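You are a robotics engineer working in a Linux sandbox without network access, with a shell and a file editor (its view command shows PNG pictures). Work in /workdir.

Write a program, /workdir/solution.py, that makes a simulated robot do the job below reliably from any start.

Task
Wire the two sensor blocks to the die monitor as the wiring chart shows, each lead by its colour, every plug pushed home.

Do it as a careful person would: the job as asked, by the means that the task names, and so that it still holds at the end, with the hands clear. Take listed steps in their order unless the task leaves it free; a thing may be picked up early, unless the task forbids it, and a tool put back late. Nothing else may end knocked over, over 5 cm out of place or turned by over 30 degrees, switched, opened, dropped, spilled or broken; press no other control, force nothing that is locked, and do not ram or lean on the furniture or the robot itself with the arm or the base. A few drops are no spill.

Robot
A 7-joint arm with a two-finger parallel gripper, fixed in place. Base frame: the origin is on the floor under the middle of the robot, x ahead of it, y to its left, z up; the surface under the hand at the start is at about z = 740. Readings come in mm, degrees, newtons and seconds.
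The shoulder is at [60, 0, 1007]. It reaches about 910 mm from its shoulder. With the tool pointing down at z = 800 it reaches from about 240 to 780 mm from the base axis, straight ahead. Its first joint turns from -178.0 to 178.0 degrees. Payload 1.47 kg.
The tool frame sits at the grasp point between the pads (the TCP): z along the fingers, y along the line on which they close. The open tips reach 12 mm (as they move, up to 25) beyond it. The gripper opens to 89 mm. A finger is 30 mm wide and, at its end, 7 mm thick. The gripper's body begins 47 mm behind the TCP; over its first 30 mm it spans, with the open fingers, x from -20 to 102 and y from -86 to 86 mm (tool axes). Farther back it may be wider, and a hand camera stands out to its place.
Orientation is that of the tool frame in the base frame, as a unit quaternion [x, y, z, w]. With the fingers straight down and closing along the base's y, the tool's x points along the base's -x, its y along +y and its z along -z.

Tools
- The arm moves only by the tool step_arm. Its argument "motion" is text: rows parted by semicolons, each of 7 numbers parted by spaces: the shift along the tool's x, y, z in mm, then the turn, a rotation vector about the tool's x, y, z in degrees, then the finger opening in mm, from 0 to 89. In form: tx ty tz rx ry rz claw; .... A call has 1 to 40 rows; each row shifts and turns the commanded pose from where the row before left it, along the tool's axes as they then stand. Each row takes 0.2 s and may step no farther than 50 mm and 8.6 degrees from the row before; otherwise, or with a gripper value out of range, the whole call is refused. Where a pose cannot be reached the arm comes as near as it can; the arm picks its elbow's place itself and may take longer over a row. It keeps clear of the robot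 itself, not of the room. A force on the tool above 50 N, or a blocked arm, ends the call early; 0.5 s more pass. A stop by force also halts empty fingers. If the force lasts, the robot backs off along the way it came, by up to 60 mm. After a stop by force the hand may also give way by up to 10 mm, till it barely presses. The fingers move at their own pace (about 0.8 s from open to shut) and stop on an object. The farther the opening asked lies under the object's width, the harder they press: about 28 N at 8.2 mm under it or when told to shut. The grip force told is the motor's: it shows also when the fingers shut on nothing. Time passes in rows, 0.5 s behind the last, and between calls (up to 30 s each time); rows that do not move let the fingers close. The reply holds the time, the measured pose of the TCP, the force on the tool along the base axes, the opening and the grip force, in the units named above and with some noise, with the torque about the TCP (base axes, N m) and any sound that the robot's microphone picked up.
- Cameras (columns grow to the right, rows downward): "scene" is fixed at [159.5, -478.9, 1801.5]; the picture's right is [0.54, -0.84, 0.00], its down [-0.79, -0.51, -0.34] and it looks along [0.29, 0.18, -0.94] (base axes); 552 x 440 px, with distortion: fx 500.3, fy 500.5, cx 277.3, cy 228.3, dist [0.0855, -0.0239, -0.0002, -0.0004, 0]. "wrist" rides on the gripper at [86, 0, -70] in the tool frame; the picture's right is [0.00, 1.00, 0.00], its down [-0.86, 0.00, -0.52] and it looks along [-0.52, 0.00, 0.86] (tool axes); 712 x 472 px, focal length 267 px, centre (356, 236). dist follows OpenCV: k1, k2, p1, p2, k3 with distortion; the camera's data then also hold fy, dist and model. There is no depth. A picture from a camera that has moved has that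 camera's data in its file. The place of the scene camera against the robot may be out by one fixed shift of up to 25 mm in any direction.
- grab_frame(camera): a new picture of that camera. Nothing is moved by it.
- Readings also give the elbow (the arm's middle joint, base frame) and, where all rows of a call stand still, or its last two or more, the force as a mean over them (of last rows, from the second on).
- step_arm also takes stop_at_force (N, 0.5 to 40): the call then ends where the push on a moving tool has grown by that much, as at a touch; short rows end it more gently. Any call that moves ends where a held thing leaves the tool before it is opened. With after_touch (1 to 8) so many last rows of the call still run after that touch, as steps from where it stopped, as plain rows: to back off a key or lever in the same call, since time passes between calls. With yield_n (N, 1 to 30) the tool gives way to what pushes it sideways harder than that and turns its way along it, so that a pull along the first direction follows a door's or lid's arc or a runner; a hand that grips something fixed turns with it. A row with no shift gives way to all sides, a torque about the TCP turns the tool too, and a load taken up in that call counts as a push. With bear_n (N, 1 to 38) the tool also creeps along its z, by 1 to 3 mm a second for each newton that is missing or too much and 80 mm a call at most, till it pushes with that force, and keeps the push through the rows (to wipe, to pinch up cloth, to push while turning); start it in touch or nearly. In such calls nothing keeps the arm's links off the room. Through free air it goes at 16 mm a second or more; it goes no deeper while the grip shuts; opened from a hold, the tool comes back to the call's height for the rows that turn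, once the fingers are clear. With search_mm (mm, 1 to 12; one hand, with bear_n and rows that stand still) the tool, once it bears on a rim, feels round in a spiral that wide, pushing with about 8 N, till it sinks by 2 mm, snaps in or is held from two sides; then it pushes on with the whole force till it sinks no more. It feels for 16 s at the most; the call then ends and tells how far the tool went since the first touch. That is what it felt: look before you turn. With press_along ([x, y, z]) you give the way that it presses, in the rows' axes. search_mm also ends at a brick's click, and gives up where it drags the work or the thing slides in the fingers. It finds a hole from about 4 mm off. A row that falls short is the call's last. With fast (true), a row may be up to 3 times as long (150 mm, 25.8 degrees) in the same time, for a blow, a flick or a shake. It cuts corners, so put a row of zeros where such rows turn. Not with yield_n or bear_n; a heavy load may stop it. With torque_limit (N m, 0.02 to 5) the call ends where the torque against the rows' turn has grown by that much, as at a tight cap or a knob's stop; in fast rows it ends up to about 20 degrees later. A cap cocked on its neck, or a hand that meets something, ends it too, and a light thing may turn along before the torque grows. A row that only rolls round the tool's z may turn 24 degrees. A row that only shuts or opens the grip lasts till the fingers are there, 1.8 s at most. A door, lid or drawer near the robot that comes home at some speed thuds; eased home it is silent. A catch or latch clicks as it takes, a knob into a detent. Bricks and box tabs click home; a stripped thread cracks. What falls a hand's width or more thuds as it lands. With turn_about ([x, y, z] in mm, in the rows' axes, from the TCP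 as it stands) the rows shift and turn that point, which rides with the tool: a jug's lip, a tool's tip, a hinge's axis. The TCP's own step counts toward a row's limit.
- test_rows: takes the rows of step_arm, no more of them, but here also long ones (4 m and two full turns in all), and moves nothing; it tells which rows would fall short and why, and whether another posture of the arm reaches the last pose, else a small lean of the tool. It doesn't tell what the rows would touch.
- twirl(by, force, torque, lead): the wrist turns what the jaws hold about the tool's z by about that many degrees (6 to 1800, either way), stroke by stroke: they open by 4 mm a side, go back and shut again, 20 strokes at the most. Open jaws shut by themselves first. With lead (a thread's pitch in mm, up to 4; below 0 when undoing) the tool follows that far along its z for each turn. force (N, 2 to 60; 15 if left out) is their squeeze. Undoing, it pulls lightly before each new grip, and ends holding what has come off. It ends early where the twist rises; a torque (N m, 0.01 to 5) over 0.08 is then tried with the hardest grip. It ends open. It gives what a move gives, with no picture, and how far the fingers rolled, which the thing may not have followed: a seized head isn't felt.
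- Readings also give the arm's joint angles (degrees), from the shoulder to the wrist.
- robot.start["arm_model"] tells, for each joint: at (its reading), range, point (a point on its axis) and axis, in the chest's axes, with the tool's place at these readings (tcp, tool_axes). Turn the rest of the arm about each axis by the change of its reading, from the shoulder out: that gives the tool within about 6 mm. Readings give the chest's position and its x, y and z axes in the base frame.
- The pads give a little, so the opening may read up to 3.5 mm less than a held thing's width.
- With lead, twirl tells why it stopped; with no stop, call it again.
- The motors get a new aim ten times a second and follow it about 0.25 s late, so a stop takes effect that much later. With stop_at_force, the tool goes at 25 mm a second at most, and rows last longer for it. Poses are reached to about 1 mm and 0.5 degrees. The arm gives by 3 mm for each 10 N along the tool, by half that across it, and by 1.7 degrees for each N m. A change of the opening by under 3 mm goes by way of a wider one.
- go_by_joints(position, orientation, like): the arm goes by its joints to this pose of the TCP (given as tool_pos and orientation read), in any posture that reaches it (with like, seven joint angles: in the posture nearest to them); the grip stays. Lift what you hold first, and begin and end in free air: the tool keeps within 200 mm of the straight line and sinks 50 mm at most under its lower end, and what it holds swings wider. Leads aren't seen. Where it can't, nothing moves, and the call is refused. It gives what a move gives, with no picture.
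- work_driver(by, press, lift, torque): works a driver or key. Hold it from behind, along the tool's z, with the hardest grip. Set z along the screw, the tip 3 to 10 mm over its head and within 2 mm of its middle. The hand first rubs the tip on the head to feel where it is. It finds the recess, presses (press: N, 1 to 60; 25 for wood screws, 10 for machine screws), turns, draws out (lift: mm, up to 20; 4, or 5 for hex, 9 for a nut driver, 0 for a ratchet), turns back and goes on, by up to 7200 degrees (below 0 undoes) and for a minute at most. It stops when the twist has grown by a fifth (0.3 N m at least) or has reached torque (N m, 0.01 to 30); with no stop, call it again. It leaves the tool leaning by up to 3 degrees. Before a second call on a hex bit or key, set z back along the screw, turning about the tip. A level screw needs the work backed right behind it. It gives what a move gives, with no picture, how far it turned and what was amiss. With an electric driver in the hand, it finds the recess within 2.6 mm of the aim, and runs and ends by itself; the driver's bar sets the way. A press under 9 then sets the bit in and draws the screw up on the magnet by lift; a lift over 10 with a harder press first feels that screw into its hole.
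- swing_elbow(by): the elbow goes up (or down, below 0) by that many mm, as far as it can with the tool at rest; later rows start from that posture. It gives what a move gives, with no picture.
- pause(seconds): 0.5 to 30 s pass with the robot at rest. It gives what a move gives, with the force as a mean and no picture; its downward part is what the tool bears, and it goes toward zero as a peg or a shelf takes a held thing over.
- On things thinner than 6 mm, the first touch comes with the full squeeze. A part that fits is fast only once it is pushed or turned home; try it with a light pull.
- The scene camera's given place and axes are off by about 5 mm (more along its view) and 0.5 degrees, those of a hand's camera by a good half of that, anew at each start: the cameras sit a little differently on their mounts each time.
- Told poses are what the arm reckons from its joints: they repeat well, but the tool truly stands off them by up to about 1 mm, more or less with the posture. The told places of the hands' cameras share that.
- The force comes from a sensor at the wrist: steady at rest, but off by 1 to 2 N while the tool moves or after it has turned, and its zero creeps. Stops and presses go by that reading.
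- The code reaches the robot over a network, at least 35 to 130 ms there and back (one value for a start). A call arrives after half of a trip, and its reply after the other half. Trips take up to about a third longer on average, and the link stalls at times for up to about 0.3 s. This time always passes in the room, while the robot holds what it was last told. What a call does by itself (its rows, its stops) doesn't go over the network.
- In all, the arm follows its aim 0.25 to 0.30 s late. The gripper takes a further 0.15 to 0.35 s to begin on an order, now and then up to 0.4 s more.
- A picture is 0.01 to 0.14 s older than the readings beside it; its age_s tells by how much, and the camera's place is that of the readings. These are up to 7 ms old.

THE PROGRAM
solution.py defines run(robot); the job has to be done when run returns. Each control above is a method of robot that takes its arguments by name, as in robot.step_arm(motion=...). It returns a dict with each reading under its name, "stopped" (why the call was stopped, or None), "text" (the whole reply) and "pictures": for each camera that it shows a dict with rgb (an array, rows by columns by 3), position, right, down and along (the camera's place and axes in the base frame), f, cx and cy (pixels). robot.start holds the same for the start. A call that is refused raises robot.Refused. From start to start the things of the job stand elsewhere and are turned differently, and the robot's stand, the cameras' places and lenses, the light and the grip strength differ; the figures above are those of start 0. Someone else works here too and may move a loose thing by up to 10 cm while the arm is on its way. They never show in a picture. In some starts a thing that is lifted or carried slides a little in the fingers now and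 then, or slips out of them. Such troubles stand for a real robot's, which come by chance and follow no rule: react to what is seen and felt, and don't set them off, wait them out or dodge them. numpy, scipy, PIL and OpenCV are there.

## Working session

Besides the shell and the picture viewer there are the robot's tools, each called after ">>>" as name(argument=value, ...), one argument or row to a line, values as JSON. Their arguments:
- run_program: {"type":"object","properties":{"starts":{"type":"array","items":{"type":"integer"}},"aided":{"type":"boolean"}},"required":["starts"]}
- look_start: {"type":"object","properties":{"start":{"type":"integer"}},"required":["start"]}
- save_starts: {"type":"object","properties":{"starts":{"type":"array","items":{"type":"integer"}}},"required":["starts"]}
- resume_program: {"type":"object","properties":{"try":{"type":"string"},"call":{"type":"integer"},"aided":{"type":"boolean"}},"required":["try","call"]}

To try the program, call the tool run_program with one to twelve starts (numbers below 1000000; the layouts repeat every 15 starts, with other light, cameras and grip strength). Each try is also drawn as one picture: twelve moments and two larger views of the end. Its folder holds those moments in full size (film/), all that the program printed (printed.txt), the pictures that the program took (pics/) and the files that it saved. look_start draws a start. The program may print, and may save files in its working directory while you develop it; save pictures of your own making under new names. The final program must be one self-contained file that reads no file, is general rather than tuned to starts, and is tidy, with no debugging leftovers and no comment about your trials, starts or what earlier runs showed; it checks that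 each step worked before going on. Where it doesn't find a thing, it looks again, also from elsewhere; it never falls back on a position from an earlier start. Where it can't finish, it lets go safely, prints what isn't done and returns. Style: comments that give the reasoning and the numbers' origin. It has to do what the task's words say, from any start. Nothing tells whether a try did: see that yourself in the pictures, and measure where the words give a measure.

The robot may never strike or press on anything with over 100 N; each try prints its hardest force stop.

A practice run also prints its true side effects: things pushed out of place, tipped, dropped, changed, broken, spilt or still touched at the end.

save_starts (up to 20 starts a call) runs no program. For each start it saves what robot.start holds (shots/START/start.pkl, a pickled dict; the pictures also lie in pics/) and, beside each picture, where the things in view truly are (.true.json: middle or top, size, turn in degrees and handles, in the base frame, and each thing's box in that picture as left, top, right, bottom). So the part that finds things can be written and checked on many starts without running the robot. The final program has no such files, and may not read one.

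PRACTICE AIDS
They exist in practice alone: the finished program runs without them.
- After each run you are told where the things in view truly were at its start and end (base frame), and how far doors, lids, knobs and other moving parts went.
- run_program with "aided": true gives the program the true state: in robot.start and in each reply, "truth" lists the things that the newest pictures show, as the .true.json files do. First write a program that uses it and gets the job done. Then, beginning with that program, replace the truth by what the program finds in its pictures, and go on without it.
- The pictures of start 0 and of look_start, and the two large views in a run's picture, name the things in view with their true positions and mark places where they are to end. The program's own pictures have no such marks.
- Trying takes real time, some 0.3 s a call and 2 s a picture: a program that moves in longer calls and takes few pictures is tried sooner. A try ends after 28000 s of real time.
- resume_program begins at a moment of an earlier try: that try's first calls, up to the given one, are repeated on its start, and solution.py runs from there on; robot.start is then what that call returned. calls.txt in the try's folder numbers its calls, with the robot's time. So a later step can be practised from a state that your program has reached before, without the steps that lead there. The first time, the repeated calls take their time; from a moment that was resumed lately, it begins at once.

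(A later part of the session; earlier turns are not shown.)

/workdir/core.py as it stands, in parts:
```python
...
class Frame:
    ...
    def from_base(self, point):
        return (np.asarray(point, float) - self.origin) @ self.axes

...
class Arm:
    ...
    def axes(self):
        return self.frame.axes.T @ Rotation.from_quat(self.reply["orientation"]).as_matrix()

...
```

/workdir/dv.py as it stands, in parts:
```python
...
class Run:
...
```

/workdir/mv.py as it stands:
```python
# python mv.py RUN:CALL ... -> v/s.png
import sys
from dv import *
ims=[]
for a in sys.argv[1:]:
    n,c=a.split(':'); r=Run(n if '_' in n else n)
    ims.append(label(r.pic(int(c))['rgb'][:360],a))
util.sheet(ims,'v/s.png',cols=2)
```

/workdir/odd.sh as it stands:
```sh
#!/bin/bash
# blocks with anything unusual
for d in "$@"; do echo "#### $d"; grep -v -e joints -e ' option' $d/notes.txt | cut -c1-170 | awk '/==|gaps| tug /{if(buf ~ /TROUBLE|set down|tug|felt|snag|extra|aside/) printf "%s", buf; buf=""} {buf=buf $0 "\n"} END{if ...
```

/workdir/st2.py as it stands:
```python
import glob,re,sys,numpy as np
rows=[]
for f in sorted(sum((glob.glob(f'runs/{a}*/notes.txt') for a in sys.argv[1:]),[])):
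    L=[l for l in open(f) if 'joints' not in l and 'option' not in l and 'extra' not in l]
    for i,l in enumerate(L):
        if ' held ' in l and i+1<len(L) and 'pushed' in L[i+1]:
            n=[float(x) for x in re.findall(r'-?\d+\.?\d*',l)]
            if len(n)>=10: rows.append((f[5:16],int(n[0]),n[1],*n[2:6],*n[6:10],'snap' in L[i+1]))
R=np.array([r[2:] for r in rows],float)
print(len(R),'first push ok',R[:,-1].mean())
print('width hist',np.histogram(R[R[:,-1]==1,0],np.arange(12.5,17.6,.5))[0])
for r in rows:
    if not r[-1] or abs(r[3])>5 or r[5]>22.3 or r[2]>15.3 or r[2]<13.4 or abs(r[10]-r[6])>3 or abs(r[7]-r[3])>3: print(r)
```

View /workdir/v/s.png

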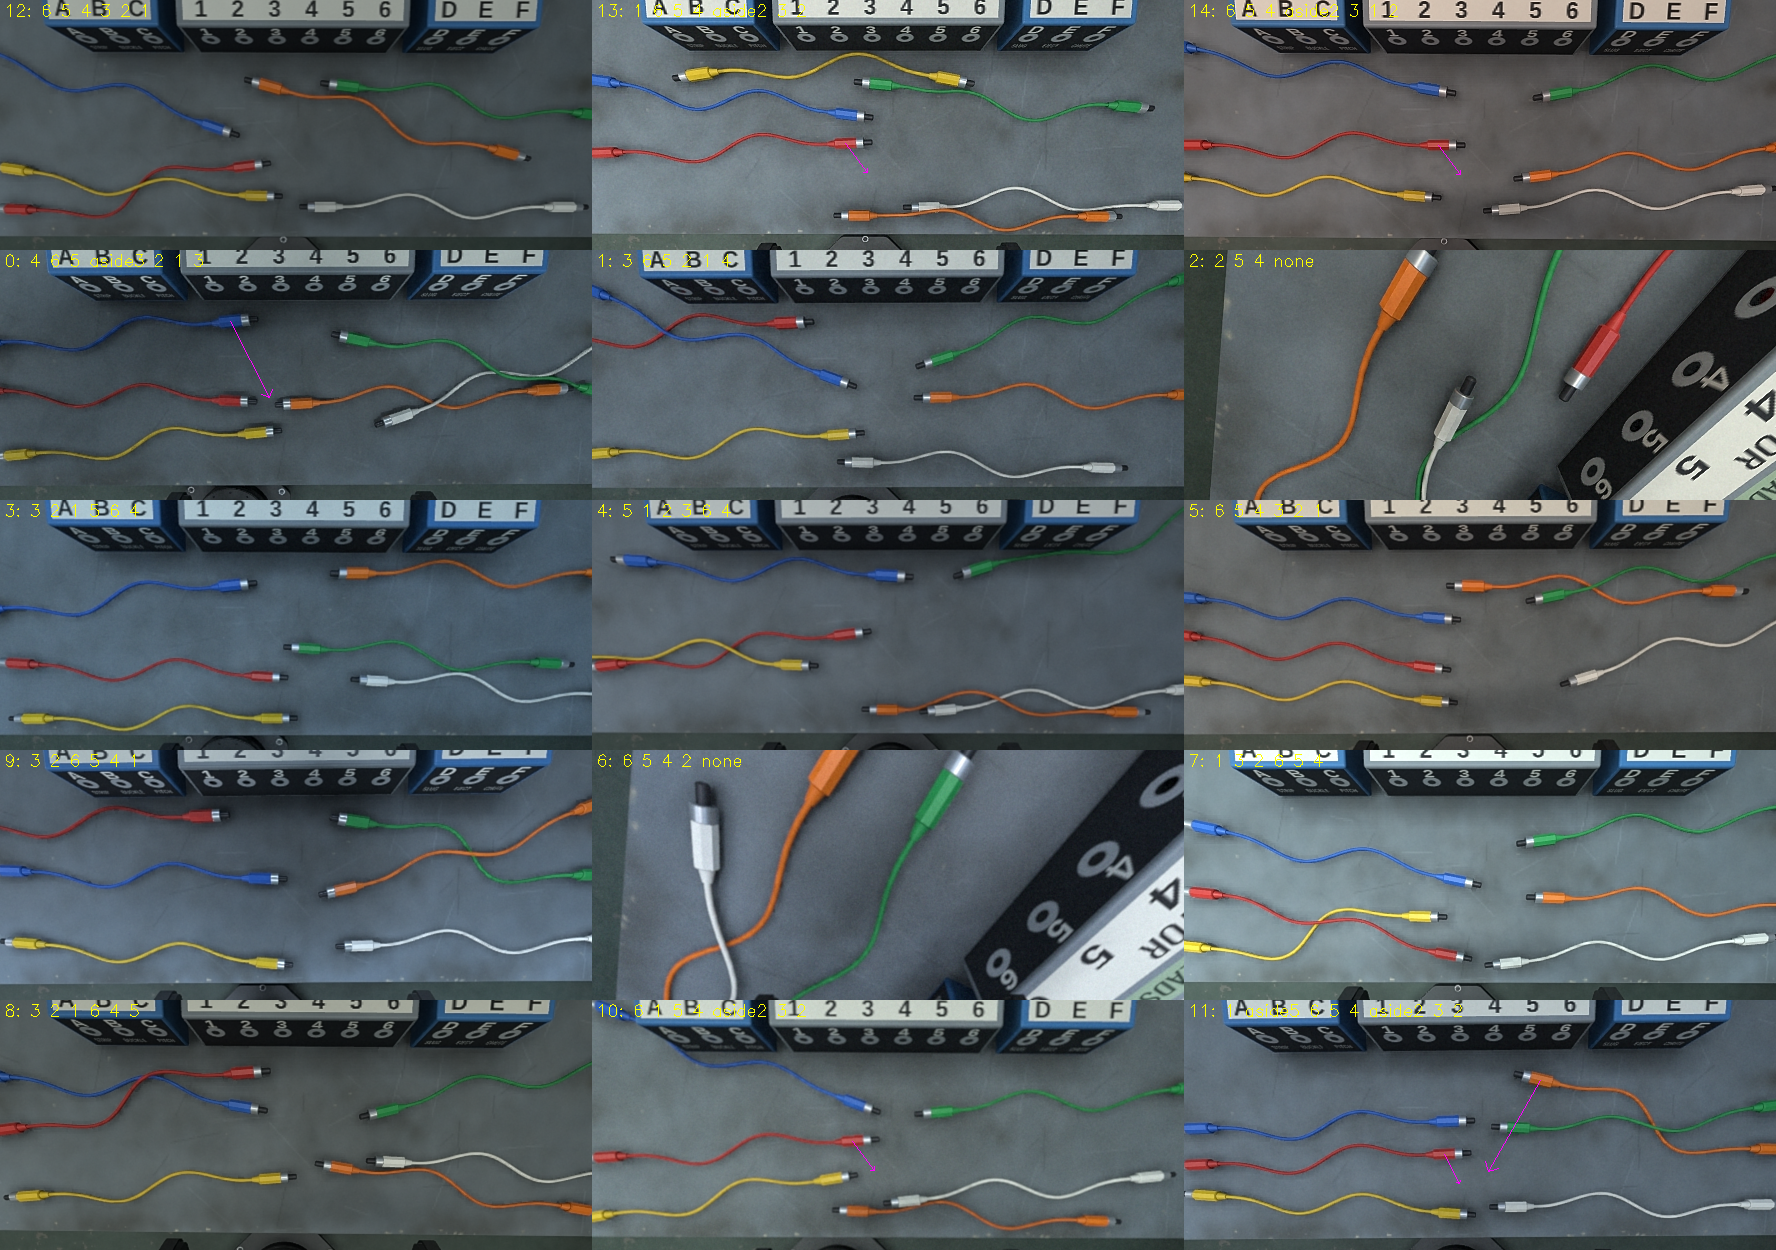

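>>> run_program(
  starts=[43,42,46,38,47,41,45,44,35,40,48,49],
  aided=false,
)

```text
start 43: the program ran to its end; ended at 808 s after 388 calls; force stops 0; side effects: none; picture: runs/014_start43/film.png
truly, at the start (base frame, mm): yellow sensor lead middle [464.0, 445.0, 743.0]; yellow plug middle [329.0, 563.0, 747.0], turned 54.0 degrees; yellow plug middle [577.0, 307.0, 747.0], turned -146.0 degrees; red sensor lead middle [288.0, 468.0, 743.0]; red plug middle [157.0, 589.0, 747.0], turned 47.0 degrees; red plug middle [420.0, 346.0, 747.0], turned -133.0 degrees; blue sensor lead middle [338.0, 512.0, 743.0]; blue plug middle [231.0, 654.0, 747.0], turned 37.0 degrees; blue plug middle [447.0, 371.0, 747.0], turned -142.0 degrees; white sensor lead middle [555.0, 96.0, 743.0]; white plug middle [423.0, 216.0, 747.0], turned 46.0 degrees; white plug middle [678.0, -35.0, 747.0], turned -134.0 degrees; orange sensor lead middle [469.0, 147.0, 748.0]; orange plug middle [345.0, 277.0, 747.0], turned 45.0 degrees; orange plug middle [597.0, 23.0, 747.0], turned -135.0 degrees; green sensor lead middle [604.0, 240.0, 743.0]
truly, at the end (base frame, mm): yellow sensor lead middle [357.0, 433.0, 771.0]; yellow plug middle [354.0, 566.0, 780.0], turned 135.0 degrees; yellow plug middle [461.0, 460.0, 780.0], turned 137.0 degrees; red sensor lead middle [366.0, 418.0, 766.0]; red plug middle [411.0, 510.0, 780.0], turned -45.0 degrees; red plug middle [488.0, 432.0, 781.0], turned -46.0 degrees; blue sensor lead middle [380.0, 412.0, 769.0]; blue plug middle [382.0, 538.0, 780.0], turned -45.0 degrees; blue plug middle [517.0, 404.0, 780.0], turned -45.0 degrees; white sensor lead middle [538.0, 246.0, 769.0]; white plug middle [545.0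, 375.0, 780.0], turned -45.0 degrees; white plug middle [651.0, 269.0, 780.0], turned -45.0 degrees; orange sensor lead middle [582.0, 211.0, 771.0]; orange plug middle [574.0, 347.0, 780.0], turned -45.0 degrees; orange plug middle [708.0, 213.0, 780.0], turned -45.0 degrees; green sensor lead middle [579.0, 201.0, 764.0]
All twelve plugs are home, as the chart shows.

start 42: the program ran to its end; ended at 510 s after 246 calls; force stops 0; side effects: none; picture: runs/014_start42/film.png
truly, at the start (base frame, mm): yellow sensor lead middle [223.0, 463.0, 744.0]; yellow plug middle [115.0, 606.0, 747.0], turned 36.0 degrees; yellow plug middle [340.0, 327.0, 747.0], turned -136.0 degrees; red sensor lead middle [211.0, 462.0, 743.0]; red plug middle [73.0, 566.0, 747.0], turned 43.0 degrees; red plug middle [359.0, 368.0, 747.0], turned -128.0 degrees; blue sensor lead middle [283.0, 592.0, 743.0]; blue plug middle [203.0, 752.0, 747.0], turned 27.0 degrees; blue plug middle [363.0, 432.0, 747.0], turned -153.0 degrees; white sensor lead middle [508.0, 136.0, 743.0]; white plug middle [382.0, 263.0, 747.0], turned 45.0 degrees; white plug middle [635.0, 10.0, 747.0], turned -135.0 degrees; orange sensor lead middle [536.0, 279.0, 743.0]; orange plug middle [446.0, 434.0, 747.0], turned 30.0 degrees; orange plug middle [625.0, 124.0, 747.0], turned -150.0 degrees; green sensor lead middle [631.0, 221.0, 743.0]
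truly, at the end (base frame, mm): yellow sensor lead middle [295.0, 489.0, 766.0]; yellow plug middle [319.0, 602.0, 780.0], turned -45.0 degrees; yellow plug middle [425.0, 496.0, 780.0], turned -45.0 degrees; red sensor lead middle [333.0, 446.0, 768.0]; red plug middle [375.0, 545.0, 780.0], turned -45.0 degrees; red plug middle [453.0, 467.0, 780.0], turned -45.0 degrees; blue sensor lead middle [345.0, 449.0, 765.0]; blue plug middle [347.0, 573.0, 780.0], turned -45.0 degrees; blue plug middle [481.0, 439.0, 780.0], turned -45.0 degrees; white sensor lead middle [503.0, 281.0, 769.0]; white plug middle [510.0, 411.0, 780.0], turned -45.0 degrees; white plug middle [616.0, 305.0, 780.0], turned -45.0 degrees; orange sensor lead middle [547.0, 246.0, 768.0]; orange plug middle [538.0, 382.0, 780.0], turned -45.0 degrees; orange plug middle [672.0, 248.0, 780.0], turned -45.0 degrees; green sensor lead middle [546.0, 234.0, 762.0]
All twelve plugs are home, as the chart shows.

start 46: the program ran to its end; ended at 588 s after 301 calls; force stops 0; side effects: none; picture: runs/014_start46/film.png
truly, at the start (base frame, mm): yellow sensor lead middle [240.0, 362.0, 743.0]; yellow plug middle [104.0, 478.0, 747.0], turned 49.0 degrees; yellow plug middle [375.0, 245.0, 747.0], turned -131.0 degrees; red sensor lead middle [302.0, 518.0, 743.0]; red plug middle [434.0, 398.0, 747.0], turned -133.0 degrees; blue sensor lead middle [344.0, 464.0, 745.0]; blue plug middle [421.0, 303.0, 747.0], turned -155.0 degrees; white sensor lead middle [479.0, 79.0, 743.0]; white plug middle [355.0, 208.0, 747.0], turned 44.0 degrees; white plug middle [602.0, -51.0, 747.0], turned -136.0 degrees; orange sensor lead middle [623.0, 70.0, 743.0]; orange plug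 middle [495.0, 196.0, 747.0], turned 45.0 degrees; orange plug middle [750.0, -55.0, 747.0], turned -135.0 degrees; green sensor lead middle [690.0, 148.0, 743.0]; green plug middle [531.0, 230.0, 747.0], turned 63.0 degrees; green plug middle [849.0, 66.0, 747.0], turned -117.0 degrees
truly, at the end (base frame, mm): yellow sensor lead middle [330.0, 383.0, 768.0]; yellow plug middle [354.0, 496.0, 780.0], turned -45.0 degrees; yellow plug middle [460.0, 390.0, 780.0], turned -45.0 degrees; red sensor lead middle [366.0, 349.0, 765.0]; red plug middle [411.0, 439.0, 780.0], turned -46.0 degrees; red plug middle [489.0, 361.0, 780.0], turned -45.0 degrees; blue sensor lead middle [380.0, 344.0, 767.0]; blue plug middle [383.0, 467.0, 780.0], turned -45.0 degrees; blue plug middle [517.0, 333.0, 780.0], turned -45.0 degrees; white sensor lead middle [538.0, 174.0, 769.0]; white plug middle [545.0, 305.0, 780.0], turned -45.0 degrees; white plug middle [651.0, 199.0, 780.0], turned -45.0 degrees; orange sensor lead middle [583.0, 139.0, 767.0]; orange plug middle [573.0, 276.0, 780.0], turned -45.0 degrees; orange plug middle [708.0, 142.0, 779.0], turned -44.0 degrees; green sensor lead middle [582.0, 129.0, 762.0]
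All twelve plugs are home, as the chart shows.

start 38: the program ran to its end; ended at 516 s after 246 calls; force stops 0; side effects: none; picture: runs/014_start38/film.png
truly, at the start (base frame, mm): yellow sensor lead middle [191.0, 411.0, 743.0]; yellow plug middle [55.0, 527.0, 747.0], turned 50.0 degrees; yellow plug middle [327.0, 296.0, 747.0], turned -130.0 degrees; red sensor lead middle [254.0, 515.0, 745.0]; red plug middle [104.0, 607.0, 747.0], turned 53.0 degrees; red plug middle [401.0, 420.0, 747.0], turned -130.0 degrees; blue sensor lead middle [260.0, 533.0, 743.0]; blue plug middle [143.0, 668.0, 747.0], turned 42.0 degrees; blue plug middle [366.0, 390.0, 747.0], turned -144.0 degrees; white sensor lead middle [570.0, 78.0, 743.0]; white plug middle [448.0, 209.0, 747.0], turned 43.0 degrees; white plug middle [692.0, -53.0, 747.0], turned -137.0 degrees; orange sensor lead middle [498.0, 108.0, 743.0]; orange plug middle [393.0, 253.0, 747.0], turned 36.0 degrees; orange plug middle [602.0, -37.0, 747.0], turned -144.0 degrees; green sensor lead middle [639.0, 171.0, 743.0]
truly, at the end (base frame, mm): yellow sensor lead middle [259.0, 454.0, 768.0]; yellow plug middle [284.0, 566.0, 780.0], turned -45.0 degrees; yellow plug middle [390.0, 460.0, 780.0], turned -45.0 degrees; red sensor lead middle [299.0, 410.0, 764.0]; red plug middle [340.0, 510.0, 779.0], turned -45.0 degrees; red plug middle [418.0, 432.0, 779.0], turned -46.0 degrees; blue sensor lead middle [310.0, 414.0, 763.0]; blue plug middle [312.0, 538.0, 779.0], turned -45.0 degrees; blue plug middle [446.0, 404.0, 780.0], turned -45.0 degrees; white sensor lead middle [468.0, 246.0, 767.0]; white plug middle [474.0, 375.0, 780.0], turned -45.0 degrees;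 white plug middle [580.0, 269.0, 780.0], turned -45.0 degrees; orange sensor lead middle [512.0, 210.0, 770.0]; orange plug middle [503.0, 347.0, 780.0], turned -45.0 degrees; orange plug middle [637.0, 213.0, 780.0], turned -45.0 degrees; green sensor lead middle [511.0, 199.0, 764.0]
All twelve plugs are home, as the chart shows.

start 47: the program ran to its end; ended at 622 s after 301 calls; force stops 0; side effects: none; picture: runs/014_start47/film.png
truly, at the start (base frame, mm): yellow sensor lead middle [254.0, 435.0, 743.0]; yellow plug middle [120.0, 553.0, 747.0], turned 49.0 degrees; yellow plug middle [389.0, 317.0, 747.0], turned -131.0 degrees; red sensor lead middle [416.0, 458.0, 743.0]; red plug middle [283.0, 577.0, 747.0], turned 48.0 degrees; red plug middle [550.0, 339.0, 747.0], turned -132.0 degrees; blue sensor lead middle [347.0, 575.0, 743.0]; blue plug middle [252.0, 727.0, 747.0], turned 32.0 degrees; blue plug middle [442.0, 424.0, 747.0], turned -148.0 degrees; white sensor lead middle [687.0, 125.0, 743.0]; white plug middle [556.0, 246.0, 747.0], turned 47.0 degrees; white plug middle [817.0, 1.0, 747.0], turned -134.0 degrees; orange sensor lead middle [573.0, 101.0, 743.0]; orange plug middle [471.0, 248.0, 747.0], turned 35.0 degrees; orange plug middle [676.0, -46.0, 747.0], turned -145.0 degrees; green sensor lead middle [574.0, 248.0, 743.0]
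truly, at the end (base frame, mm): yellow sensor lead middle [330.0, 454.0, 767.0]; yellow plug middle [354.0, 566.0, 780.0], turned -45.0 degrees; yellow plug middle [460.0, 460.0, 780.0], turned -45.0 degrees; red sensor lead middle [370.0, 412.0, 763.0]; red plug middle [411.0, 510.0, 780.0], turned -46.0 degrees; red plug middle [489.0, 432.0, 780.0], turned -45.0 degrees; blue sensor lead middle [380.0, 414.0, 766.0]; blue plug middle [382.0, 538.0, 780.0], turned -45.0 degrees; blue plug middle [517.0, 404.0, 780.0], turned -45.0 degrees; white sensor lead middle [530.0, 259.0, 774.0]; white plug middle [545.0, 375.0, 780.0], turned 135.0 degrees; white plug middle [651.0, 269.0, 780.0], turned 135.0 degrees; orange sensor lead middle [578.0, 222.0, 767.0]; orange plug middle [573.0, 347.0, 780.0], turned -45.0 degrees; orange plug middle [708.0, 213.0, 780.0], turned -45.0 degrees; green sensor lead middle [581.0, 200.0, 761.0]
All twelve plugs are home, as the chart shows.

start 41: the program ran to its end; ended at 612 s after 299 calls; force stops 0; side effects: none; picture: runs/014_start41/film.png
truly, at the start (base frame, mm): yellow sensor lead middle [215.0, 367.0, 743.0]; yellow plug middle [99.0, 504.0, 747.0], turned 40.0 degrees; yellow plug middle [330.0, 231.0, 747.0], turned -140.0 degrees; red sensor lead middle [254.0, 415.0, 743.0]; red plug middle [124.0, 537.0, 747.0], turned 47.0 degrees; red plug middle [385.0, 293.0, 747.0], turned -133.0 degrees; blue sensor lead middle [291.0, 444.0, 743.0]; blue plug middle [162.0, 568.0, 747.0], turned 46.0 degrees; blue plug middle [420.0, 320.0, 747.0], turned -134.0 degrees; white sensor lead middle [513.0, 61.0, 743.0]; white plug middle [387.0, 187.0, 747.0], turned 45.0 degrees; white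 plug middle [640.0, -65.0, 747.0], turned -135.0 degrees; orange sensor lead middle [608.0, 129.0, 743.0]; orange plug middle [531.0, 286.0, 747.0], turned 32.0 degrees; orange plug middle [698.0, -16.0, 747.0], turned -137.0 degrees; green sensor lead middle [596.0, 138.0, 745.0]
truly, at the end (base frame, mm): yellow sensor lead middle [295.0, 419.0, 767.0]; yellow plug middle [319.0, 531.0, 780.0], turned -45.0 degrees; yellow plug middle [425.0, 425.0, 780.0], turned -45.0 degrees; red sensor lead middle [333.0, 376.0, 765.0]; red plug middle [375.0, 474.0, 780.0], turned -45.0 degrees; red plug middle [453.0, 397.0, 780.0], turned -45.0 degrees; blue sensor lead middle [345.0, 379.0, 764.0]; blue plug middle [347.0, 503.0, 780.0], turned -45.0 degrees; blue plug middle [481.0, 368.0, 780.0], turned -45.0 degrees; white sensor lead middle [503.0, 210.0, 766.0]; white plug middle [510.0, 340.0, 780.0], turned -45.0 degrees; white plug middle [616.0, 234.0, 780.0], turned -45.0 degrees; orange sensor lead middle [545.0, 179.0, 762.0]; orange plug middle [538.0, 312.0, 780.0], turned -45.0 degrees; orange plug middle [672.0, 178.0, 780.0], turned -46.0 degrees; green sensor lead middle [545.0, 172.0, 760.0]
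All twelve plugs are home, as the chart shows.

start 45: the program ran to its end; ended at 746 s after 344 calls; force stops 0; side effects: none; picture: runs/014_start45/film.png
truly, at the start (base frame, mm): yellow sensor lead middle [372.0, -24.0, 743.0]; yellow plug middle [357.0, 154.0, 747.0], turned 5.0 degrees; yellow plug middle [388.0, -202.0, 747.0], turned -175.0 degrees; red sensor lead middle [440.0, 10.0, 743.0]; red plug middle [448.0, 189.0, 747.0], turned -3.0 degrees; red plug middle [431.0, -168.0, 747.0], turned 177.0 degrees; blue sensor lead middle [523.0, 7.0, 743.0]; blue plug middle [508.0, 185.0, 747.0], turned 5.0 degrees; blue plug middle [538.0, -172.0, 747.0], turned -175.0 degrees; white sensor lead middle [467.0, -551.0, 744.0]; white plug middle [405.0, -383.0, 748.0], turned 19.0 degrees; white plug middle [529.0, -718.0, 747.0], turned -160.0 degrees; orange sensor lead middle [436.0, -423.0, 743.0]; orange plug middle [427.0, -244.0, 747.0], turned 3.0 degrees; orange plug middle [446.0, -601.0, 747.0], turned -177.0 degrees; green sensor lead middle [485.0, -496.0, 745.0]
truly, at the end (base frame, mm): yellow sensor lead middle [455.0, -62.0, 767.0]; yellow plug middle [551.0, 0.0, 780.0], turned -90.0 degrees; yellow plug middle [551.0, -150.0, 780.0], turned -90.0 degrees; red sensor lead middle [451.0, -119.0, 764.0]; red plug middle [551.0, -80.0, 779.0], turned -90.0 degrees; red plug middle [551.0, -190.0, 779.0], turned -91.0 degrees; blue sensor lead middle [462.0, -126.0, 764.0]; blue plug middle [551.0, -40.0, 780.0], turned -90.0 degrees; blue plug middle [551.0, -230.0, 780.0], turned -90.0 degrees; white sensor lead middle [456.0, -344.0, 764.0]; white plug middle [551.0, -270.0, 780.0], turned -90.0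 degrees; white plug middle [551.0, -420.0, 780.0], turned -90.0 degrees; orange sensor lead middle [463.0, -397.0, 772.0]; orange plug middle [551.0, -310.0, 780.0], turned -90.0 degrees; orange plug middle [551.0, -500.0, 780.0], turned -90.0 degrees; green sensor lead middle [451.0, -405.0, 765.0]
Socket F: no grip: the fingers stood 0 mm short and 4 mm apart.
Socket E: no grip: the fingers stood 0 mm short and 22 mm apart.
All twelve plugs are home, as the chart shows.

start 44: the program ran to its end; ended at 636 s after 302 calls; force stops 0; side effects: none; picture: runs/014_start44/film.png
truly, at the start (base frame, mm): yellow sensor lead middle [267.0, 419.0, 743.0]; yellow plug middle [150.0, 554.0, 747.0], turned 41.0 degrees; yellow plug middle [384.0, 284.0, 747.0], turned -139.0 degrees; red sensor lead middle [331.0, 436.0, 743.0]; red plug middle [204.0, 562.0, 747.0], turned 45.0 degrees; red plug middle [458.0, 310.0, 747.0], turned -135.0 degrees; blue sensor lead middle [396.0, 515.0, 743.0]; blue plug middle [291.0, 660.0, 747.0], turned 36.0 degrees; blue plug middle [501.0, 370.0, 747.0], turned -144.0 degrees; white sensor lead middle [587.0, 78.0, 743.0]; white plug middle [450.0, 193.0, 747.0], turned 50.0 degrees; white plug middle [723.0, -38.0, 747.0], turned -130.0 degrees; orange sensor lead middle [654.0, 87.0, 743.0]; orange plug middle [512.0, 196.0, 747.0], turned 52.0 degrees; orange plug middle [795.0, -23.0, 747.0], turned -128.0 degrees; green sensor lead middle [754.0, 155.0, 743.0]
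truly, at the end (base frame, mm): yellow sensor lead middle [365.0, 418.0, 768.0]; yellow plug middle [389.0, 531.0, 780.0], turned -45.0 degrees; yellow plug middle [496.0, 425.0, 780.0], turned -45.0 degrees; red sensor lead middle [404.0, 376.0, 766.0]; red plug middle [446.0, 474.0, 780.0], turned -45.0 degrees; red plug middle [524.0, 397.0, 780.0], turned -45.0 degrees; blue sensor lead middle [416.0, 379.0, 766.0]; blue plug middle [418.0, 503.0, 780.0], turned -45.0 degrees; blue plug middle [552.0, 368.0, 780.0], turned -45.0 degrees; white sensor lead middle [586.0, 209.0, 770.0]; white plug middle [580.0, 340.0, 780.0], turned -45.0 degrees; white plug middle [686.0, 234.0, 779.0], turned -45.0 degrees; orange sensor lead middle [614.0, 177.0, 767.0]; orange plug middle [609.0, 312.0, 780.0], turned -45.0 degrees; orange plug middle [743.0, 177.0, 780.0], turned -45.0 degrees; green sensor lead middle [618.0, 164.0, 761.0]
Socket 5: stopped in row 15: the force on the tool changed by as much as was asked; the commanded pose now lies on the row's line, as far along as the tool got.
All twelve plugs are home, as the chart shows.

start 35: the program ran to its end; ended at 609 s after 282 calls; force stops 0; side effects: none; picture: runs/014_start35/film.png
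truly, at the start (base frame, mm): yellow sensor lead middle [203.0, 468.0, 743.0]; yellow plug middle [88.0, 605.0, 747.0], turned 40.0 degrees; yellow plug middle [318.0, 331.0, 747.0], turned -140.0 degrees; red sensor lead middle [237.0, 513.0, 743.0]; red plug middle [128.0, 655.0, 747.0], turned 37.0 degrees; red plug middle [345.0, 371.0, 747.0], turned -143.0 degrees; blue sensor lead middle [288.0, 545.0, 743.0]; blue plug middle [172.0, 681.0, 747.0], turned 40.0 degrees; blue plug middle [403.0, 408.0, 747.0], turned -140.0 degrees; white sensor lead middle [635.0, 129.0, 743.0]; white plug middle [477.0, 214.0, 747.0], turned 62.0 degrees; white plug middle [792.0, 45.0, 747.0], turned -118.0 degrees; orange sensor lead middle [580.0, 286.0, 743.0]; orange plug middle [456.0, 415.0, 747.0], turned 44.0 degrees; orange plug middle [703.0, 157.0, 747.0], turned -136.0 degrees; green sensor lead middle [668.0, 225.0, 744.0]
truly, at the end (base frame, mm): yellow sensor lead middle [295.0, 489.0, 767.0]; yellow plug middle [319.0, 602.0, 780.0], turned -45.0 degrees; yellow plug middle [425.0, 496.0, 780.0], turned -45.0 degrees; red sensor lead middle [333.0, 447.0, 764.0]; red plug middle [375.0, 545.0, 779.0], turned -46.0 degrees; red plug middle [453.0, 467.0, 780.0], turned -45.0 degrees; blue sensor lead middle [345.0, 450.0, 764.0]; blue plug middle [347.0, 573.0, 780.0], turned -45.0 degrees; blue plug middle [481.0, 439.0, 780.0], turned -45.0 degrees; white sensor lead middle [515.0, 279.0, 770.0]; white plug middle [510.0, 411.0, 780.0], turned -45.0 degrees; white plug middle [616.0, 304.0, 779.0], turned -44.0 degrees; orange sensor lead middle [543.0, 248.0, 767.0]; orange plug middle [538.0, 382.0, 780.0], turned -45.0 degrees; orange plug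 middle [672.0, 248.0, 780.0], turned -45.0 degrees; green sensor lead middle [545.0, 235.0, 764.0]
All twelve plugs are home, as the chart shows.

start 40: the program ran to its end; ended at 615 s after 282 calls; force stops 0; side effects: none; picture: runs/014_start40/film.png
truly, at the start (base frame, mm): yellow sensor lead middle [267.0, 325.0, 743.0]; yellow plug middle [122.0, 430.0, 747.0], turned 54.0 degrees; yellow plug middle [412.0, 221.0, 747.0], turned -126.0 degrees; red sensor lead middle [334.0, 353.0, 743.0]; red plug middle [199.0, 471.0, 747.0], turned 49.0 degrees; red plug middle [469.0, 236.0, 747.0], turned -131.0 degrees; blue sensor lead middle [424.0, 428.0, 743.0]; blue plug middle [353.0, 591.0, 747.0], turned 25.0 degrees; blue plug middle [504.0, 266.0, 747.0], turned -155.0 degrees; white sensor lead middle [588.0, 23.0, 743.0]; white plug middle [450.0, 136.0, 747.0], turned 51.0 degrees; white plug middle [727.0, -89.0, 747.0], turned -129.0 degrees; orange sensor lead middle [511.0, 46.0, 743.0]; orange plug middle [390.0, 178.0, 747.0], turned 43.0 degrees; orange plug middle [633.0, -85.0, 747.0], turned -137.0 degrees; green sensor lead middle [704.0, 79.0, 743.0]
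truly, at the end (base frame, mm): yellow sensor lead middle [369.0, 342.0, 765.0]; yellow plug middle [390.0, 460.0, 780.0], turned -45.0 degrees; yellow plug middle [496.0, 354.0, 780.0], turned -45.0 degrees; red sensor lead middle [404.0, 306.0, 765.0]; red plug middle [446.0, 404.0, 780.0], turned -45.0 degrees; red plug middle [524.0, 326.0, 780.0], turned -45.0 degrees; blue sensor lead middle [415.0, 311.0, 767.0]; blue plug middle [418.0, 432.0, 780.0], turned -45.0 degrees; blue plug middle [552.0, 298.0, 780.0], turned -45.0 degrees; white sensor lead middle [574.0, 139.0, 767.0]; white plug middle [581.0, 269.0, 780.0], turned -45.0 degrees; white plug middle [687.0, 163.0, 780.0], turned -45.0 degrees; orange sensor lead middle [618.0, 104.0, 770.0]; orange plug middle [609.0, 241.0, 780.0], turned -45.0 degrees; orange plug middle [743.0, 107.0, 780.0], turned -45.0 degrees; green sensor lead middle [617.0, 93.0, 763.0]
All twelve plugs are home, as the chart shows.

start 48: the program ran to its end; ended at 568 s after 264 calls; force stops 0; side effects: none; picture: runs/014_start48/film.png
truly, at the start (base frame, mm): yellow sensor lead middle [274.0, 202.0, 743.0]; yellow plug middle [147.0, 328.0, 747.0], turned 45.0 degrees; yellow plug middle [401.0, 76.0, 747.0], turned -135.0 degrees; red sensor lead middle [313.0, 260.0, 743.0]; red plug middle [193.0, 393.0, 747.0], turned 42.0 degrees; red plug middle [433.0, 128.0, 747.0], turned -138.0 degrees; blue sensor lead middle [353.0, 359.0, 743.0]; blue plug middle [215.0, 472.0, 747.0], turned 51.0 degrees; blue plug middle [491.0, 246.0, 747.0], turned -129.0 degrees; white sensor lead middle [648.0, -108.0, 743.0]; white plug middle [529.0, 25.0, 747.0], turned 42.0 degrees; white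 plug middle [767.0, -242.0, 747.0], turned -138.0 degrees; orange sensor lead middle [736.0, 25.0, 743.0]; orange plug middle [609.0, 150.0, 747.0], turned 46.0 degrees; orange plug middle [864.0, -100.0, 747.0], turned -134.0 degrees; green sensor lead middle [612.0, -9.0, 743.0]
truly, at the end (base frame, mm): yellow sensor lead middle [366.0, 277.0, 768.0]; yellow plug middle [390.0, 390.0, 780.0], turned -45.0 degrees; yellow plug middle [496.0, 284.0, 780.0], turned -45.0 degrees; red sensor lead middle [404.0, 233.0, 766.0]; red plug middle [446.0, 333.0, 780.0], turned -45.0 degrees; red plug middle [524.0, 255.0, 780.0], turned -45.0 degrees; blue sensor lead middle [416.0, 237.0, 766.0]; blue plug middle [418.0, 361.0, 780.0], turned -45.0 degrees; blue plug middle [552.0, 227.0, 780.0], turned -45.0 degrees; white sensor lead middle [574.0, 68.0, 770.0]; white plug middle [580.0, 199.0, 780.0], turned -45.0 degrees; white plug middle [687.0, 93.0, 780.0], turned -45.0 degrees; orange sensor lead middle [619.0, 34.0, 766.0]; orange plug middle [609.0, 170.0, 780.0], turned -45.0 degrees; orange plug middle [743.0, 36.0, 780.0], turned -45.0 degrees; green sensor lead middle [616.0, 22.0, 767.0]
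All twelve plugs are home, as the chart shows.

start 49: the program ran to its end; ended at 556 s after 266 calls; force stops 0; side effects: none; picture: runs/014_start49/film.png
truly, at the start (base frame, mm): yellow sensor lead middle [121.0, 552.0, 744.0]; yellow plug middle [-8.0, 677.0, 747.0], turned 43.0 degrees; yellow plug middle [235.0, 415.0, 747.0], turned -137.0 degrees; red sensor lead middle [178.0, 502.0, 743.0]; red plug middle [36.0, 612.0, 747.0], turned 52.0 degrees; red plug middle [319.0, 393.0, 747.0], turned -128.0 degrees; blue sensor lead middle [295.0, 540.0, 743.0]; blue plug middle [176.0, 674.0, 747.0], turned 42.0 degrees; blue plug middle [414.0, 406.0, 747.0], turned -138.0 degrees; white sensor lead middle [465.0, 118.0, 743.0]; white plug middle [327.0, 232.0, 747.0], turned 50.0 degrees; white plug middle [602.0, 3.0, 747.0], turned -130.0 degrees; orange sensor lead middle [399.0, 170.0, 744.0]; orange plug middle [270.0, 292.0, 747.0], turned 44.0 degrees; orange plug middle [521.0, 36.0, 747.0], turned -136.0 degrees; green sensor lead middle [645.0, 239.0, 743.0]
truly, at the end (base frame, mm): yellow sensor lead middle [225.0, 487.0, 767.0]; yellow plug middle [248.0, 602.0, 780.0], turned -45.0 degrees; yellow plug middle [354.0, 496.0, 780.0], turned -45.0 degrees; red sensor lead middle [262.0, 448.0, 765.0]; red plug middle [305.0, 545.0, 780.0], turned -45.0 degrees; red plug middle [382.0, 467.0, 780.0], turned -46.0 degrees; blue sensor lead middle [274.0, 449.0, 767.0]; blue plug middle [276.0, 573.0, 780.0], turned -45.0 degrees; blue plug middle [411.0, 439.0, 779.0], turned -45.0 degrees; white sensor lead middle [432.0, 280.0, 770.0]; white plug middle [439.0, 411.0, 779.0], turned -45.0 degrees; white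 plug middle [545.0, 305.0, 780.0], turned -45.0 degrees; orange sensor lead middle [477.0, 244.0, 769.0]; orange plug middle [467.0, 382.0, 780.0], turned -45.0 degrees; orange plug middle [602.0, 248.0, 779.0], turned -45.0 degrees; green sensor lead middle [471.0, 237.0, 763.0]
All twelve plugs are home, as the chart shows.
```

```bash
cd /workdir && ./odd.sh runs/014_start{43,45,44,46,47} | grep -v -e ' gaps' -e ' hold ' | cut -c1-150
```

```text
#### runs/014_start43
 18 == plug 1 yellow
 21 close (yellow [-39.5 -80.2 7.50] -98.8 0.92) (5.01 [-43.9 -79.5 28.4 -98.8 0.00 12.0] 24)
 25 width 12.8 short 3.04 28.0
 31 set down [-149.5 -0.22 7.50] [0.27 -0.52 0.82 -0.02 -0.15 0.31] 12.4
 92 == aside 2 red
 95 close (red [-124.1 58.6 7.50] -88.0 0.91) (2.21 [-123.9 54.6 27.0 -88.0 0.00 0.00] 24)
 99 width 14.7 short 1.39 27.5
104 set down [-184.1 58.6 7.50] [0.17 -0.39 0.80 0.07 -0.21 0.53] 14.7
146 == plug 2 red
149 close (red [-190.4 58.8 7.50] -110.4 0.95) (0.00 [-190.4 58.8 27.0 -110.4 0.00 0.00] 24)
153 width 14.5 short 0.49 28.3
156 held 14.5 [-0.25 0.00 19.2 -0.05] [0.46 0.60 19.3 -0.17] [0.70 0.60 0.04]
159 pushed [6.09 1.11 -0.70 0.15 -0.71 -0.20] [-2.33 0.36 0.10] None 14.5
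163 extra {'the tool went since the first touch': [3.5, 3.1, 1.6]}
163 felt [3.93 -1.74 1.20] stopped in row 3: it sank and bears again, or is held from two sides; the commanded pose is now the measured one
164 extra {'heard': 'pop'}
166 pushed [14.6 0.64 -1.30 0.11 -0.66 -0.10] [-3.18 0.79 0.50] snap 14.5
201 tug B [-76.5 292.2 7.50] [-120.0 132.0 2.40] [-172.6 71.7 2.40] (0.42 [-120.0 132.0 25.0 -66.0 0.00 0.00] 24)
207 width 3.10 short 0.85 28.3
208 tugged [-153.6 92.6 37.4] stopped in row 16: the force on the tool changed by as much as was asked; the commanded pose now lies on the row's line,
218 tug B [-116.5 270.4 7.50] [-136.0 226.0 2.40] [-160.7 149.9 2.40] (3.60 [-136.0 226.0 25.0 60.0 0.00 0.00] 24)
224 width 6.10 short 0.60 28.4
225 tugged [-161.6 150.7 36.9] None 6.30
285 tug D [-207.1 -275.4 7.50] [-192.0 -212.0 2.40] [-172.2 -134.5 2.40] (0.11 [-192.0 -212.0 25.0 -102.0 0.00 0.00] 24)
291 width 4.00 short 1.08 27.9
292 tugged [-172.6 -134.7 36.7] None 4.00
#### runs/014_start45
 73 == aside 3 blue
 76 close (blue [-28.4 88.9 7.50] -86.0 0.87) (6.02 [-36.6 88.3 30.0 -86.0 0.00 20.0] 24)
 80 width 14.5 short 0.42 28.0
 86 set down [-128.4 18.9 7.50] [0.60 -1.34 0.66 0.01 0.01 0.32] 14.5
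218 == plug F orange
221 close (orange [-151.1 -306.0 7.50] -74.6 0.95) (4.36 [-152.5 -301.2 27.0 -74.6 0.00 0.00] 24)
228 width 3.60 short 0.22 26.5
228 TROUBLE F no grip: the fingers stood 0 mm short and 4 mm apart
233 == plug E green
236 close (green [-129.3 -342.5 7.50] -57.5 1.00) (0.00 [-129.3 -342.5 27.0 -57.5 0.00 0.00] 24)
240 width 21.6 short 0.37 28.2
240 TROUBLE E no grip: the fingers stood 0 mm short and 22 mm apart
242 extra {'out of reach, approached as far as the arm can': 'row 36 (row 36: the arm is stretched; short by 6.0 mm and 0.0 degrees)'}
250 tug E [-125.8 -338.4 7.50] [-162.0 -186.0 2.40] [-168.7 -106.3 2.40] (0.14 [-162.0 -186.0 25.0 -132.0 0.00 0.00] 24)
256 width 3.20 short 0.81 28.1
257 tugged [-170.3 -106.5 36.7] None 3.20
267 tug F [-162.9 -298.8 7.50] [-182.0 -154.0 2.40] [-127.9 -95.1 2.40] (0.03 [-182.0 -154.0 25.0 -126.0 0.00 0.00] 24)
273 width 3.60 short 0.39 27.9
274 tugged [-127.4 -95.0 36.4] None 3.60
280 == plug F orange
283 close (orange [-189.7 -261.2 7.50] -98.2 0.97) (3.73 [-191.4 -273.1 27.0 -98.2 0.00 0.00] 24)
287 width 14.8 short 0.79 27.6
292 set down [-209.7 -221.2 7.50] [0.06 -0.10 0.29 -0.11 -0.09 0.08] 14.8
#### runs/014_start44
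 37 == plug 5 orange
 40 close (orange [-162.3 -83.6 7.50] 95.9 0.95) (0.00 [-162.3 -83.6 27.0 95.9 0.00 0.00] 24)
 44 width 14.0 short 1.25 27.9
 50 set down [-172.3 -33.6 7.50] [-0.00 0.43 0.70 -0.19 0.15 -0.03] 14.0
 50 TROUBLE 5 stopped in row 15: the force on the tool changed by as much as was asked; the commanded pose now lies on the row's line, as far along as
 92 == aside 2 red
 95 close (red [-121.5 56.0 7.50] -88.0 0.93) (0.00 [-121.5 56.0 27.0 -88.0 0.00 0.00] 24)
 99 width 14.9 short 0.22 27.8
104 set down [-161.5 26.0 7.50] [-0.36 -0.06 -0.40 0.21 -0.00 0.00] 14.9
110 == plug 3 blue
113 close (blue [-47.4 68.4 7.50] -97.7 0.93) (0.42 [-48.8 68.6 27.6 -97.7 0.00 4.00] 24)
117 width 13.5 short 5.27 27.3
123 set down [-127.4 18.4 7.50] [0.52 0.32 -0.26 -0.28 -0.37 0.00] 13.5
#### runs/014_start46
#### runs/014_start47
 18 == aside 4 white
 21 close (white [-97.6 -129.5 7.50] 92.6 0.97) (2.40 [-97.6 -129.5 27.0 92.6 0.00 0.00] 24)
 25 width 14.0 short 1.90 26.0
 30 set down [-187.6 -69.5 7.50] [-0.00 -0.34 0.01 0.14 0.02 0.25] 14.0
 54 == plug 3 blue
 57 close (blue [-50.3 97.8 7.50] -103.1 0.96) (2.30 [-52.5 94.2 27.6 -103.1 0.00 4.00] 24)
 61 width 14.8 short 3.44 25.7
 67 set down [-130.3 17.8 7.50] [0.49 -0.15 0.16 -0.12 0.14 0.21] 14.8
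237 == plug E green
240 close (green [-109.6 -308.9 7.50] -52.8 0.99) (3.73 [-102.4 -318.4 27.0 -52.8 0.00 0.00] 24)
244 width 14.8 short 0.53 26.0
249 set down [-179.6 -308.9 7.50] [0.52 0.58 0.00 0.06 0.00 0.03] 14.8
```

```bash
cd /workdir && python st2.py 014; for s in 41 35 40 48 49; do echo $s $(grep -E '==|set down|tug ' runs/014_start$s/notes.txt | awk '{print $2=="=="?$3 $4:$2}'); done
```

```text
144 first push ok 0.9930555555555556
width hist [ 0  0  7 72 63  1  0  0  0  0]
('014_start35', 29, 14.0, -0.31, 0.0, 23.1, 0.07, 1.31, 1.14, 23.7, 0.71, True)
('014_start35', 209, 14.8, 0.34, 0.0, 18.9, -0.23, -0.67, 1.1, 17.8, 4.18, True)
('014_start38', 47, 15.1, 9.41, 0.0, 21.6, 0.05, 8.46, 1.44, 22.8, 0.6, True)
('014_start42', 29, 14.7, 0.18, 0.0, 23.0, -0.39, -0.65, -1.16, 23.6, -1.63, True)
('014_start42', 66, 14.7, -0.1, 0.0, 19.6, 0.26, -0.82, -1.53, 20.8, -3.7, True)
('014_start43', 156, 14.5, -0.25, 0.0, 19.2, -0.05, 0.46, 0.6, 19.3, -0.17, False)
('014_start44', 29, 14.0, -0.02, 0.0, 22.7, 0.11, 2.12, 0.92, 23.2, -1.17, True)
('014_start44', 84, 14.0, 0.31, 0.0, 20.3, -0.51, 1.73, 1.19, 21.5, -3.92, True)
('014_start44', 284, 14.3, 0.07, 0.0, 20.1, -0.09, 3.07, 1.25, 13.8, 13.2, True)
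('014_start45', 47, 14.5, 0.54, 0.0, 22.9, 0.09, 1.59, 0.06, 22.6, 0.14, True)
('014_start45', 102, 13.9, 9.95, 0.0, 21.8, 0.07, 10.2, 0.56, 21.8, -0.9, True)
('014_start46', 47, 14.3, 5.16, 0.0, 22.7, 0.28, 3.64, 2.15, 23.7, -0.7, True)
('014_start46', 193, 14.8, 5.68, 0.0, 19.5, -0.01, 5.3, 1.88, 20.5, 0.22, True)
('014_start46', 229, 14.8, 0.1, 0.0, 20.1, -0.38, -3.0, 1.88, 20.2, 0.53, True)
('014_start49', 120, 14.3, 1.11, 0.0, 23.0, 0.05, 0.98, -0.45, 23.6, -0.27, True)
('014_start49', 230, 14.3, 10.1, 0.0, 22.2, 0.08, 9.9, -0.37, 22.8, 0.39, True)
41 plug1 aside5 set plug6 plug5 plug4 aside2 set plug3 plug2 plugB plugC plugA plugD plugE set plugF plugE
35 plug6 plug5 set plug4 plug5 plug3 plug2 plug1 plugB plugC plugA plugD plugE set plugF plugE
40 plug6 plug1 plug5 plug4 aside2 set plug3 plug2 plugB set plugC plugB plugA plugE plugD plugF
48 plug3 plug2 plug1 plug5 set plug5 plug6 plug4 plugB plugC plugA plugF plugE plugD
49 plug5 plug1 plug2 plug3 plug4 plug6 plugB plugA set plugC plugA plugE plugF plugD
```

```bash
cd /workdir && grep -E '^ *(19[0-9]|20[0-9]|21[0-9]|22[0-9]|23[0-5]) ' runs/014_start43/notes.txt | grep -v joints | cut -c1-140 | head -24; python mv.py 014_start43:200 014_start43:217 014_start43:230 014_start45:217 014_start45:221 014_start45:236 014_start45:245 014_start44:36; python - <<'EOF'
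from dv import *
r=Run('014_start44')
for c in range(44,51):
    n,k,rep=r.log[c-1]
    print(c,n,{a:(b if a!='motion' else len(b.split(';'))) for a,b in k.items()},r.frame.from_base(rep['tool_pos']).round() if 'tool_pos' in rep else '',np.round(r.frame.axes.T@rep['force'],1) if 'force' in rep else '')
EOF
```

```text
190 width 14.7 short 0.58 28.4
190 hold [-0.07 0.00 19.5 0.00]
193 held 14.7 [-0.07 0.00 19.5 0.00] [-0.98 0.26 19.6 0.69] [-0.90 0.26 0.47]
196 pushed [18.2 -0.71 -0.30 0.00 -0.53 0.22] [-0.57 -0.56 -0.90] snap 14.7
201 option A [-51.5 302.0] 50.6 0.91 0.43 0.00 8.99 (8.43 [0.00 0.00])
201 option B [-76.5 292.2] 65.8 0.85 0.00 0.43 5.91 None
201 tug B [-76.5 292.2 7.50] [-120.0 132.0 2.40] [-172.6 71.7 2.40] (0.42 [-120.0 132.0 25.0 -66.0 0.00 0.00] 24)
207 width 3.10 short 0.85 28.3
208 tugged [-153.6 92.6 37.4] stopped in row 16: the force on the tool changed by as much as was asked; the commanded pose now lies on the r
214 option A [-100.9 262.8] 50.7 0.92 0.72 0.04 14.2 None
214 option B [-116.5 270.4] 64.5 0.87 0.04 0.72 7.59 None
218 gaps ()
218 tug B [-116.5 270.4 7.50] [-136.0 226.0 2.40] [-160.7 149.9 2.40] (3.60 [-136.0 226.0 25.0 60.0 0.00 0.00] 24)
224 width 6.10 short 0.60 28.4
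225 tugged [-161.6 150.7 36.9] None 6.30
231 option A [-128.8 236.5] 63.9 0.93 0.60 0.24 8.82 (4.01 [0.00 0.00])
231 option B [-159.9 208.7] 56.5 0.91 0.24 0.60 7.50 (3.33 [0.00 0.00])
231 == plug B blue
234 close (blue [-159.9 209.0 7.50] 58.6 0.94) (3.27 [-162.5 204.8 27.0 58.6 0.00 0.00] 24)
44 step_arm {'motion': 2} [-162.  -84.   28.] [ 0.1 -0.1  0.4]
45 step_arm {'motion': 13, 'stop_at_force': 5.0} [-162.  -83.   89.] [-0.  -0.1 -0.3]
46 step_arm {'motion': 17, 'stop_at_force': 5.0} [-72. -60.  77.] [0.6 3.6 2.4]
47 step_arm {'motion': 2} [-72. -60.  78.] [0.7 3.3 2.3]
48 step_arm {'motion': 4, 'stop_at_force': 20} [-75. -60.  89.] [ 0.1  0.1 -0.4]
49 step_arm {'motion': 13, 'stop_at_force': 5.0} [-172.  -34.   90.] [-0.7 -3.5 -2. ]
50 step_arm {'motion': 16, 'stop_at_force': 4} [-172.  -33.   28.] [-0.3 -0.3 -0.2]
```

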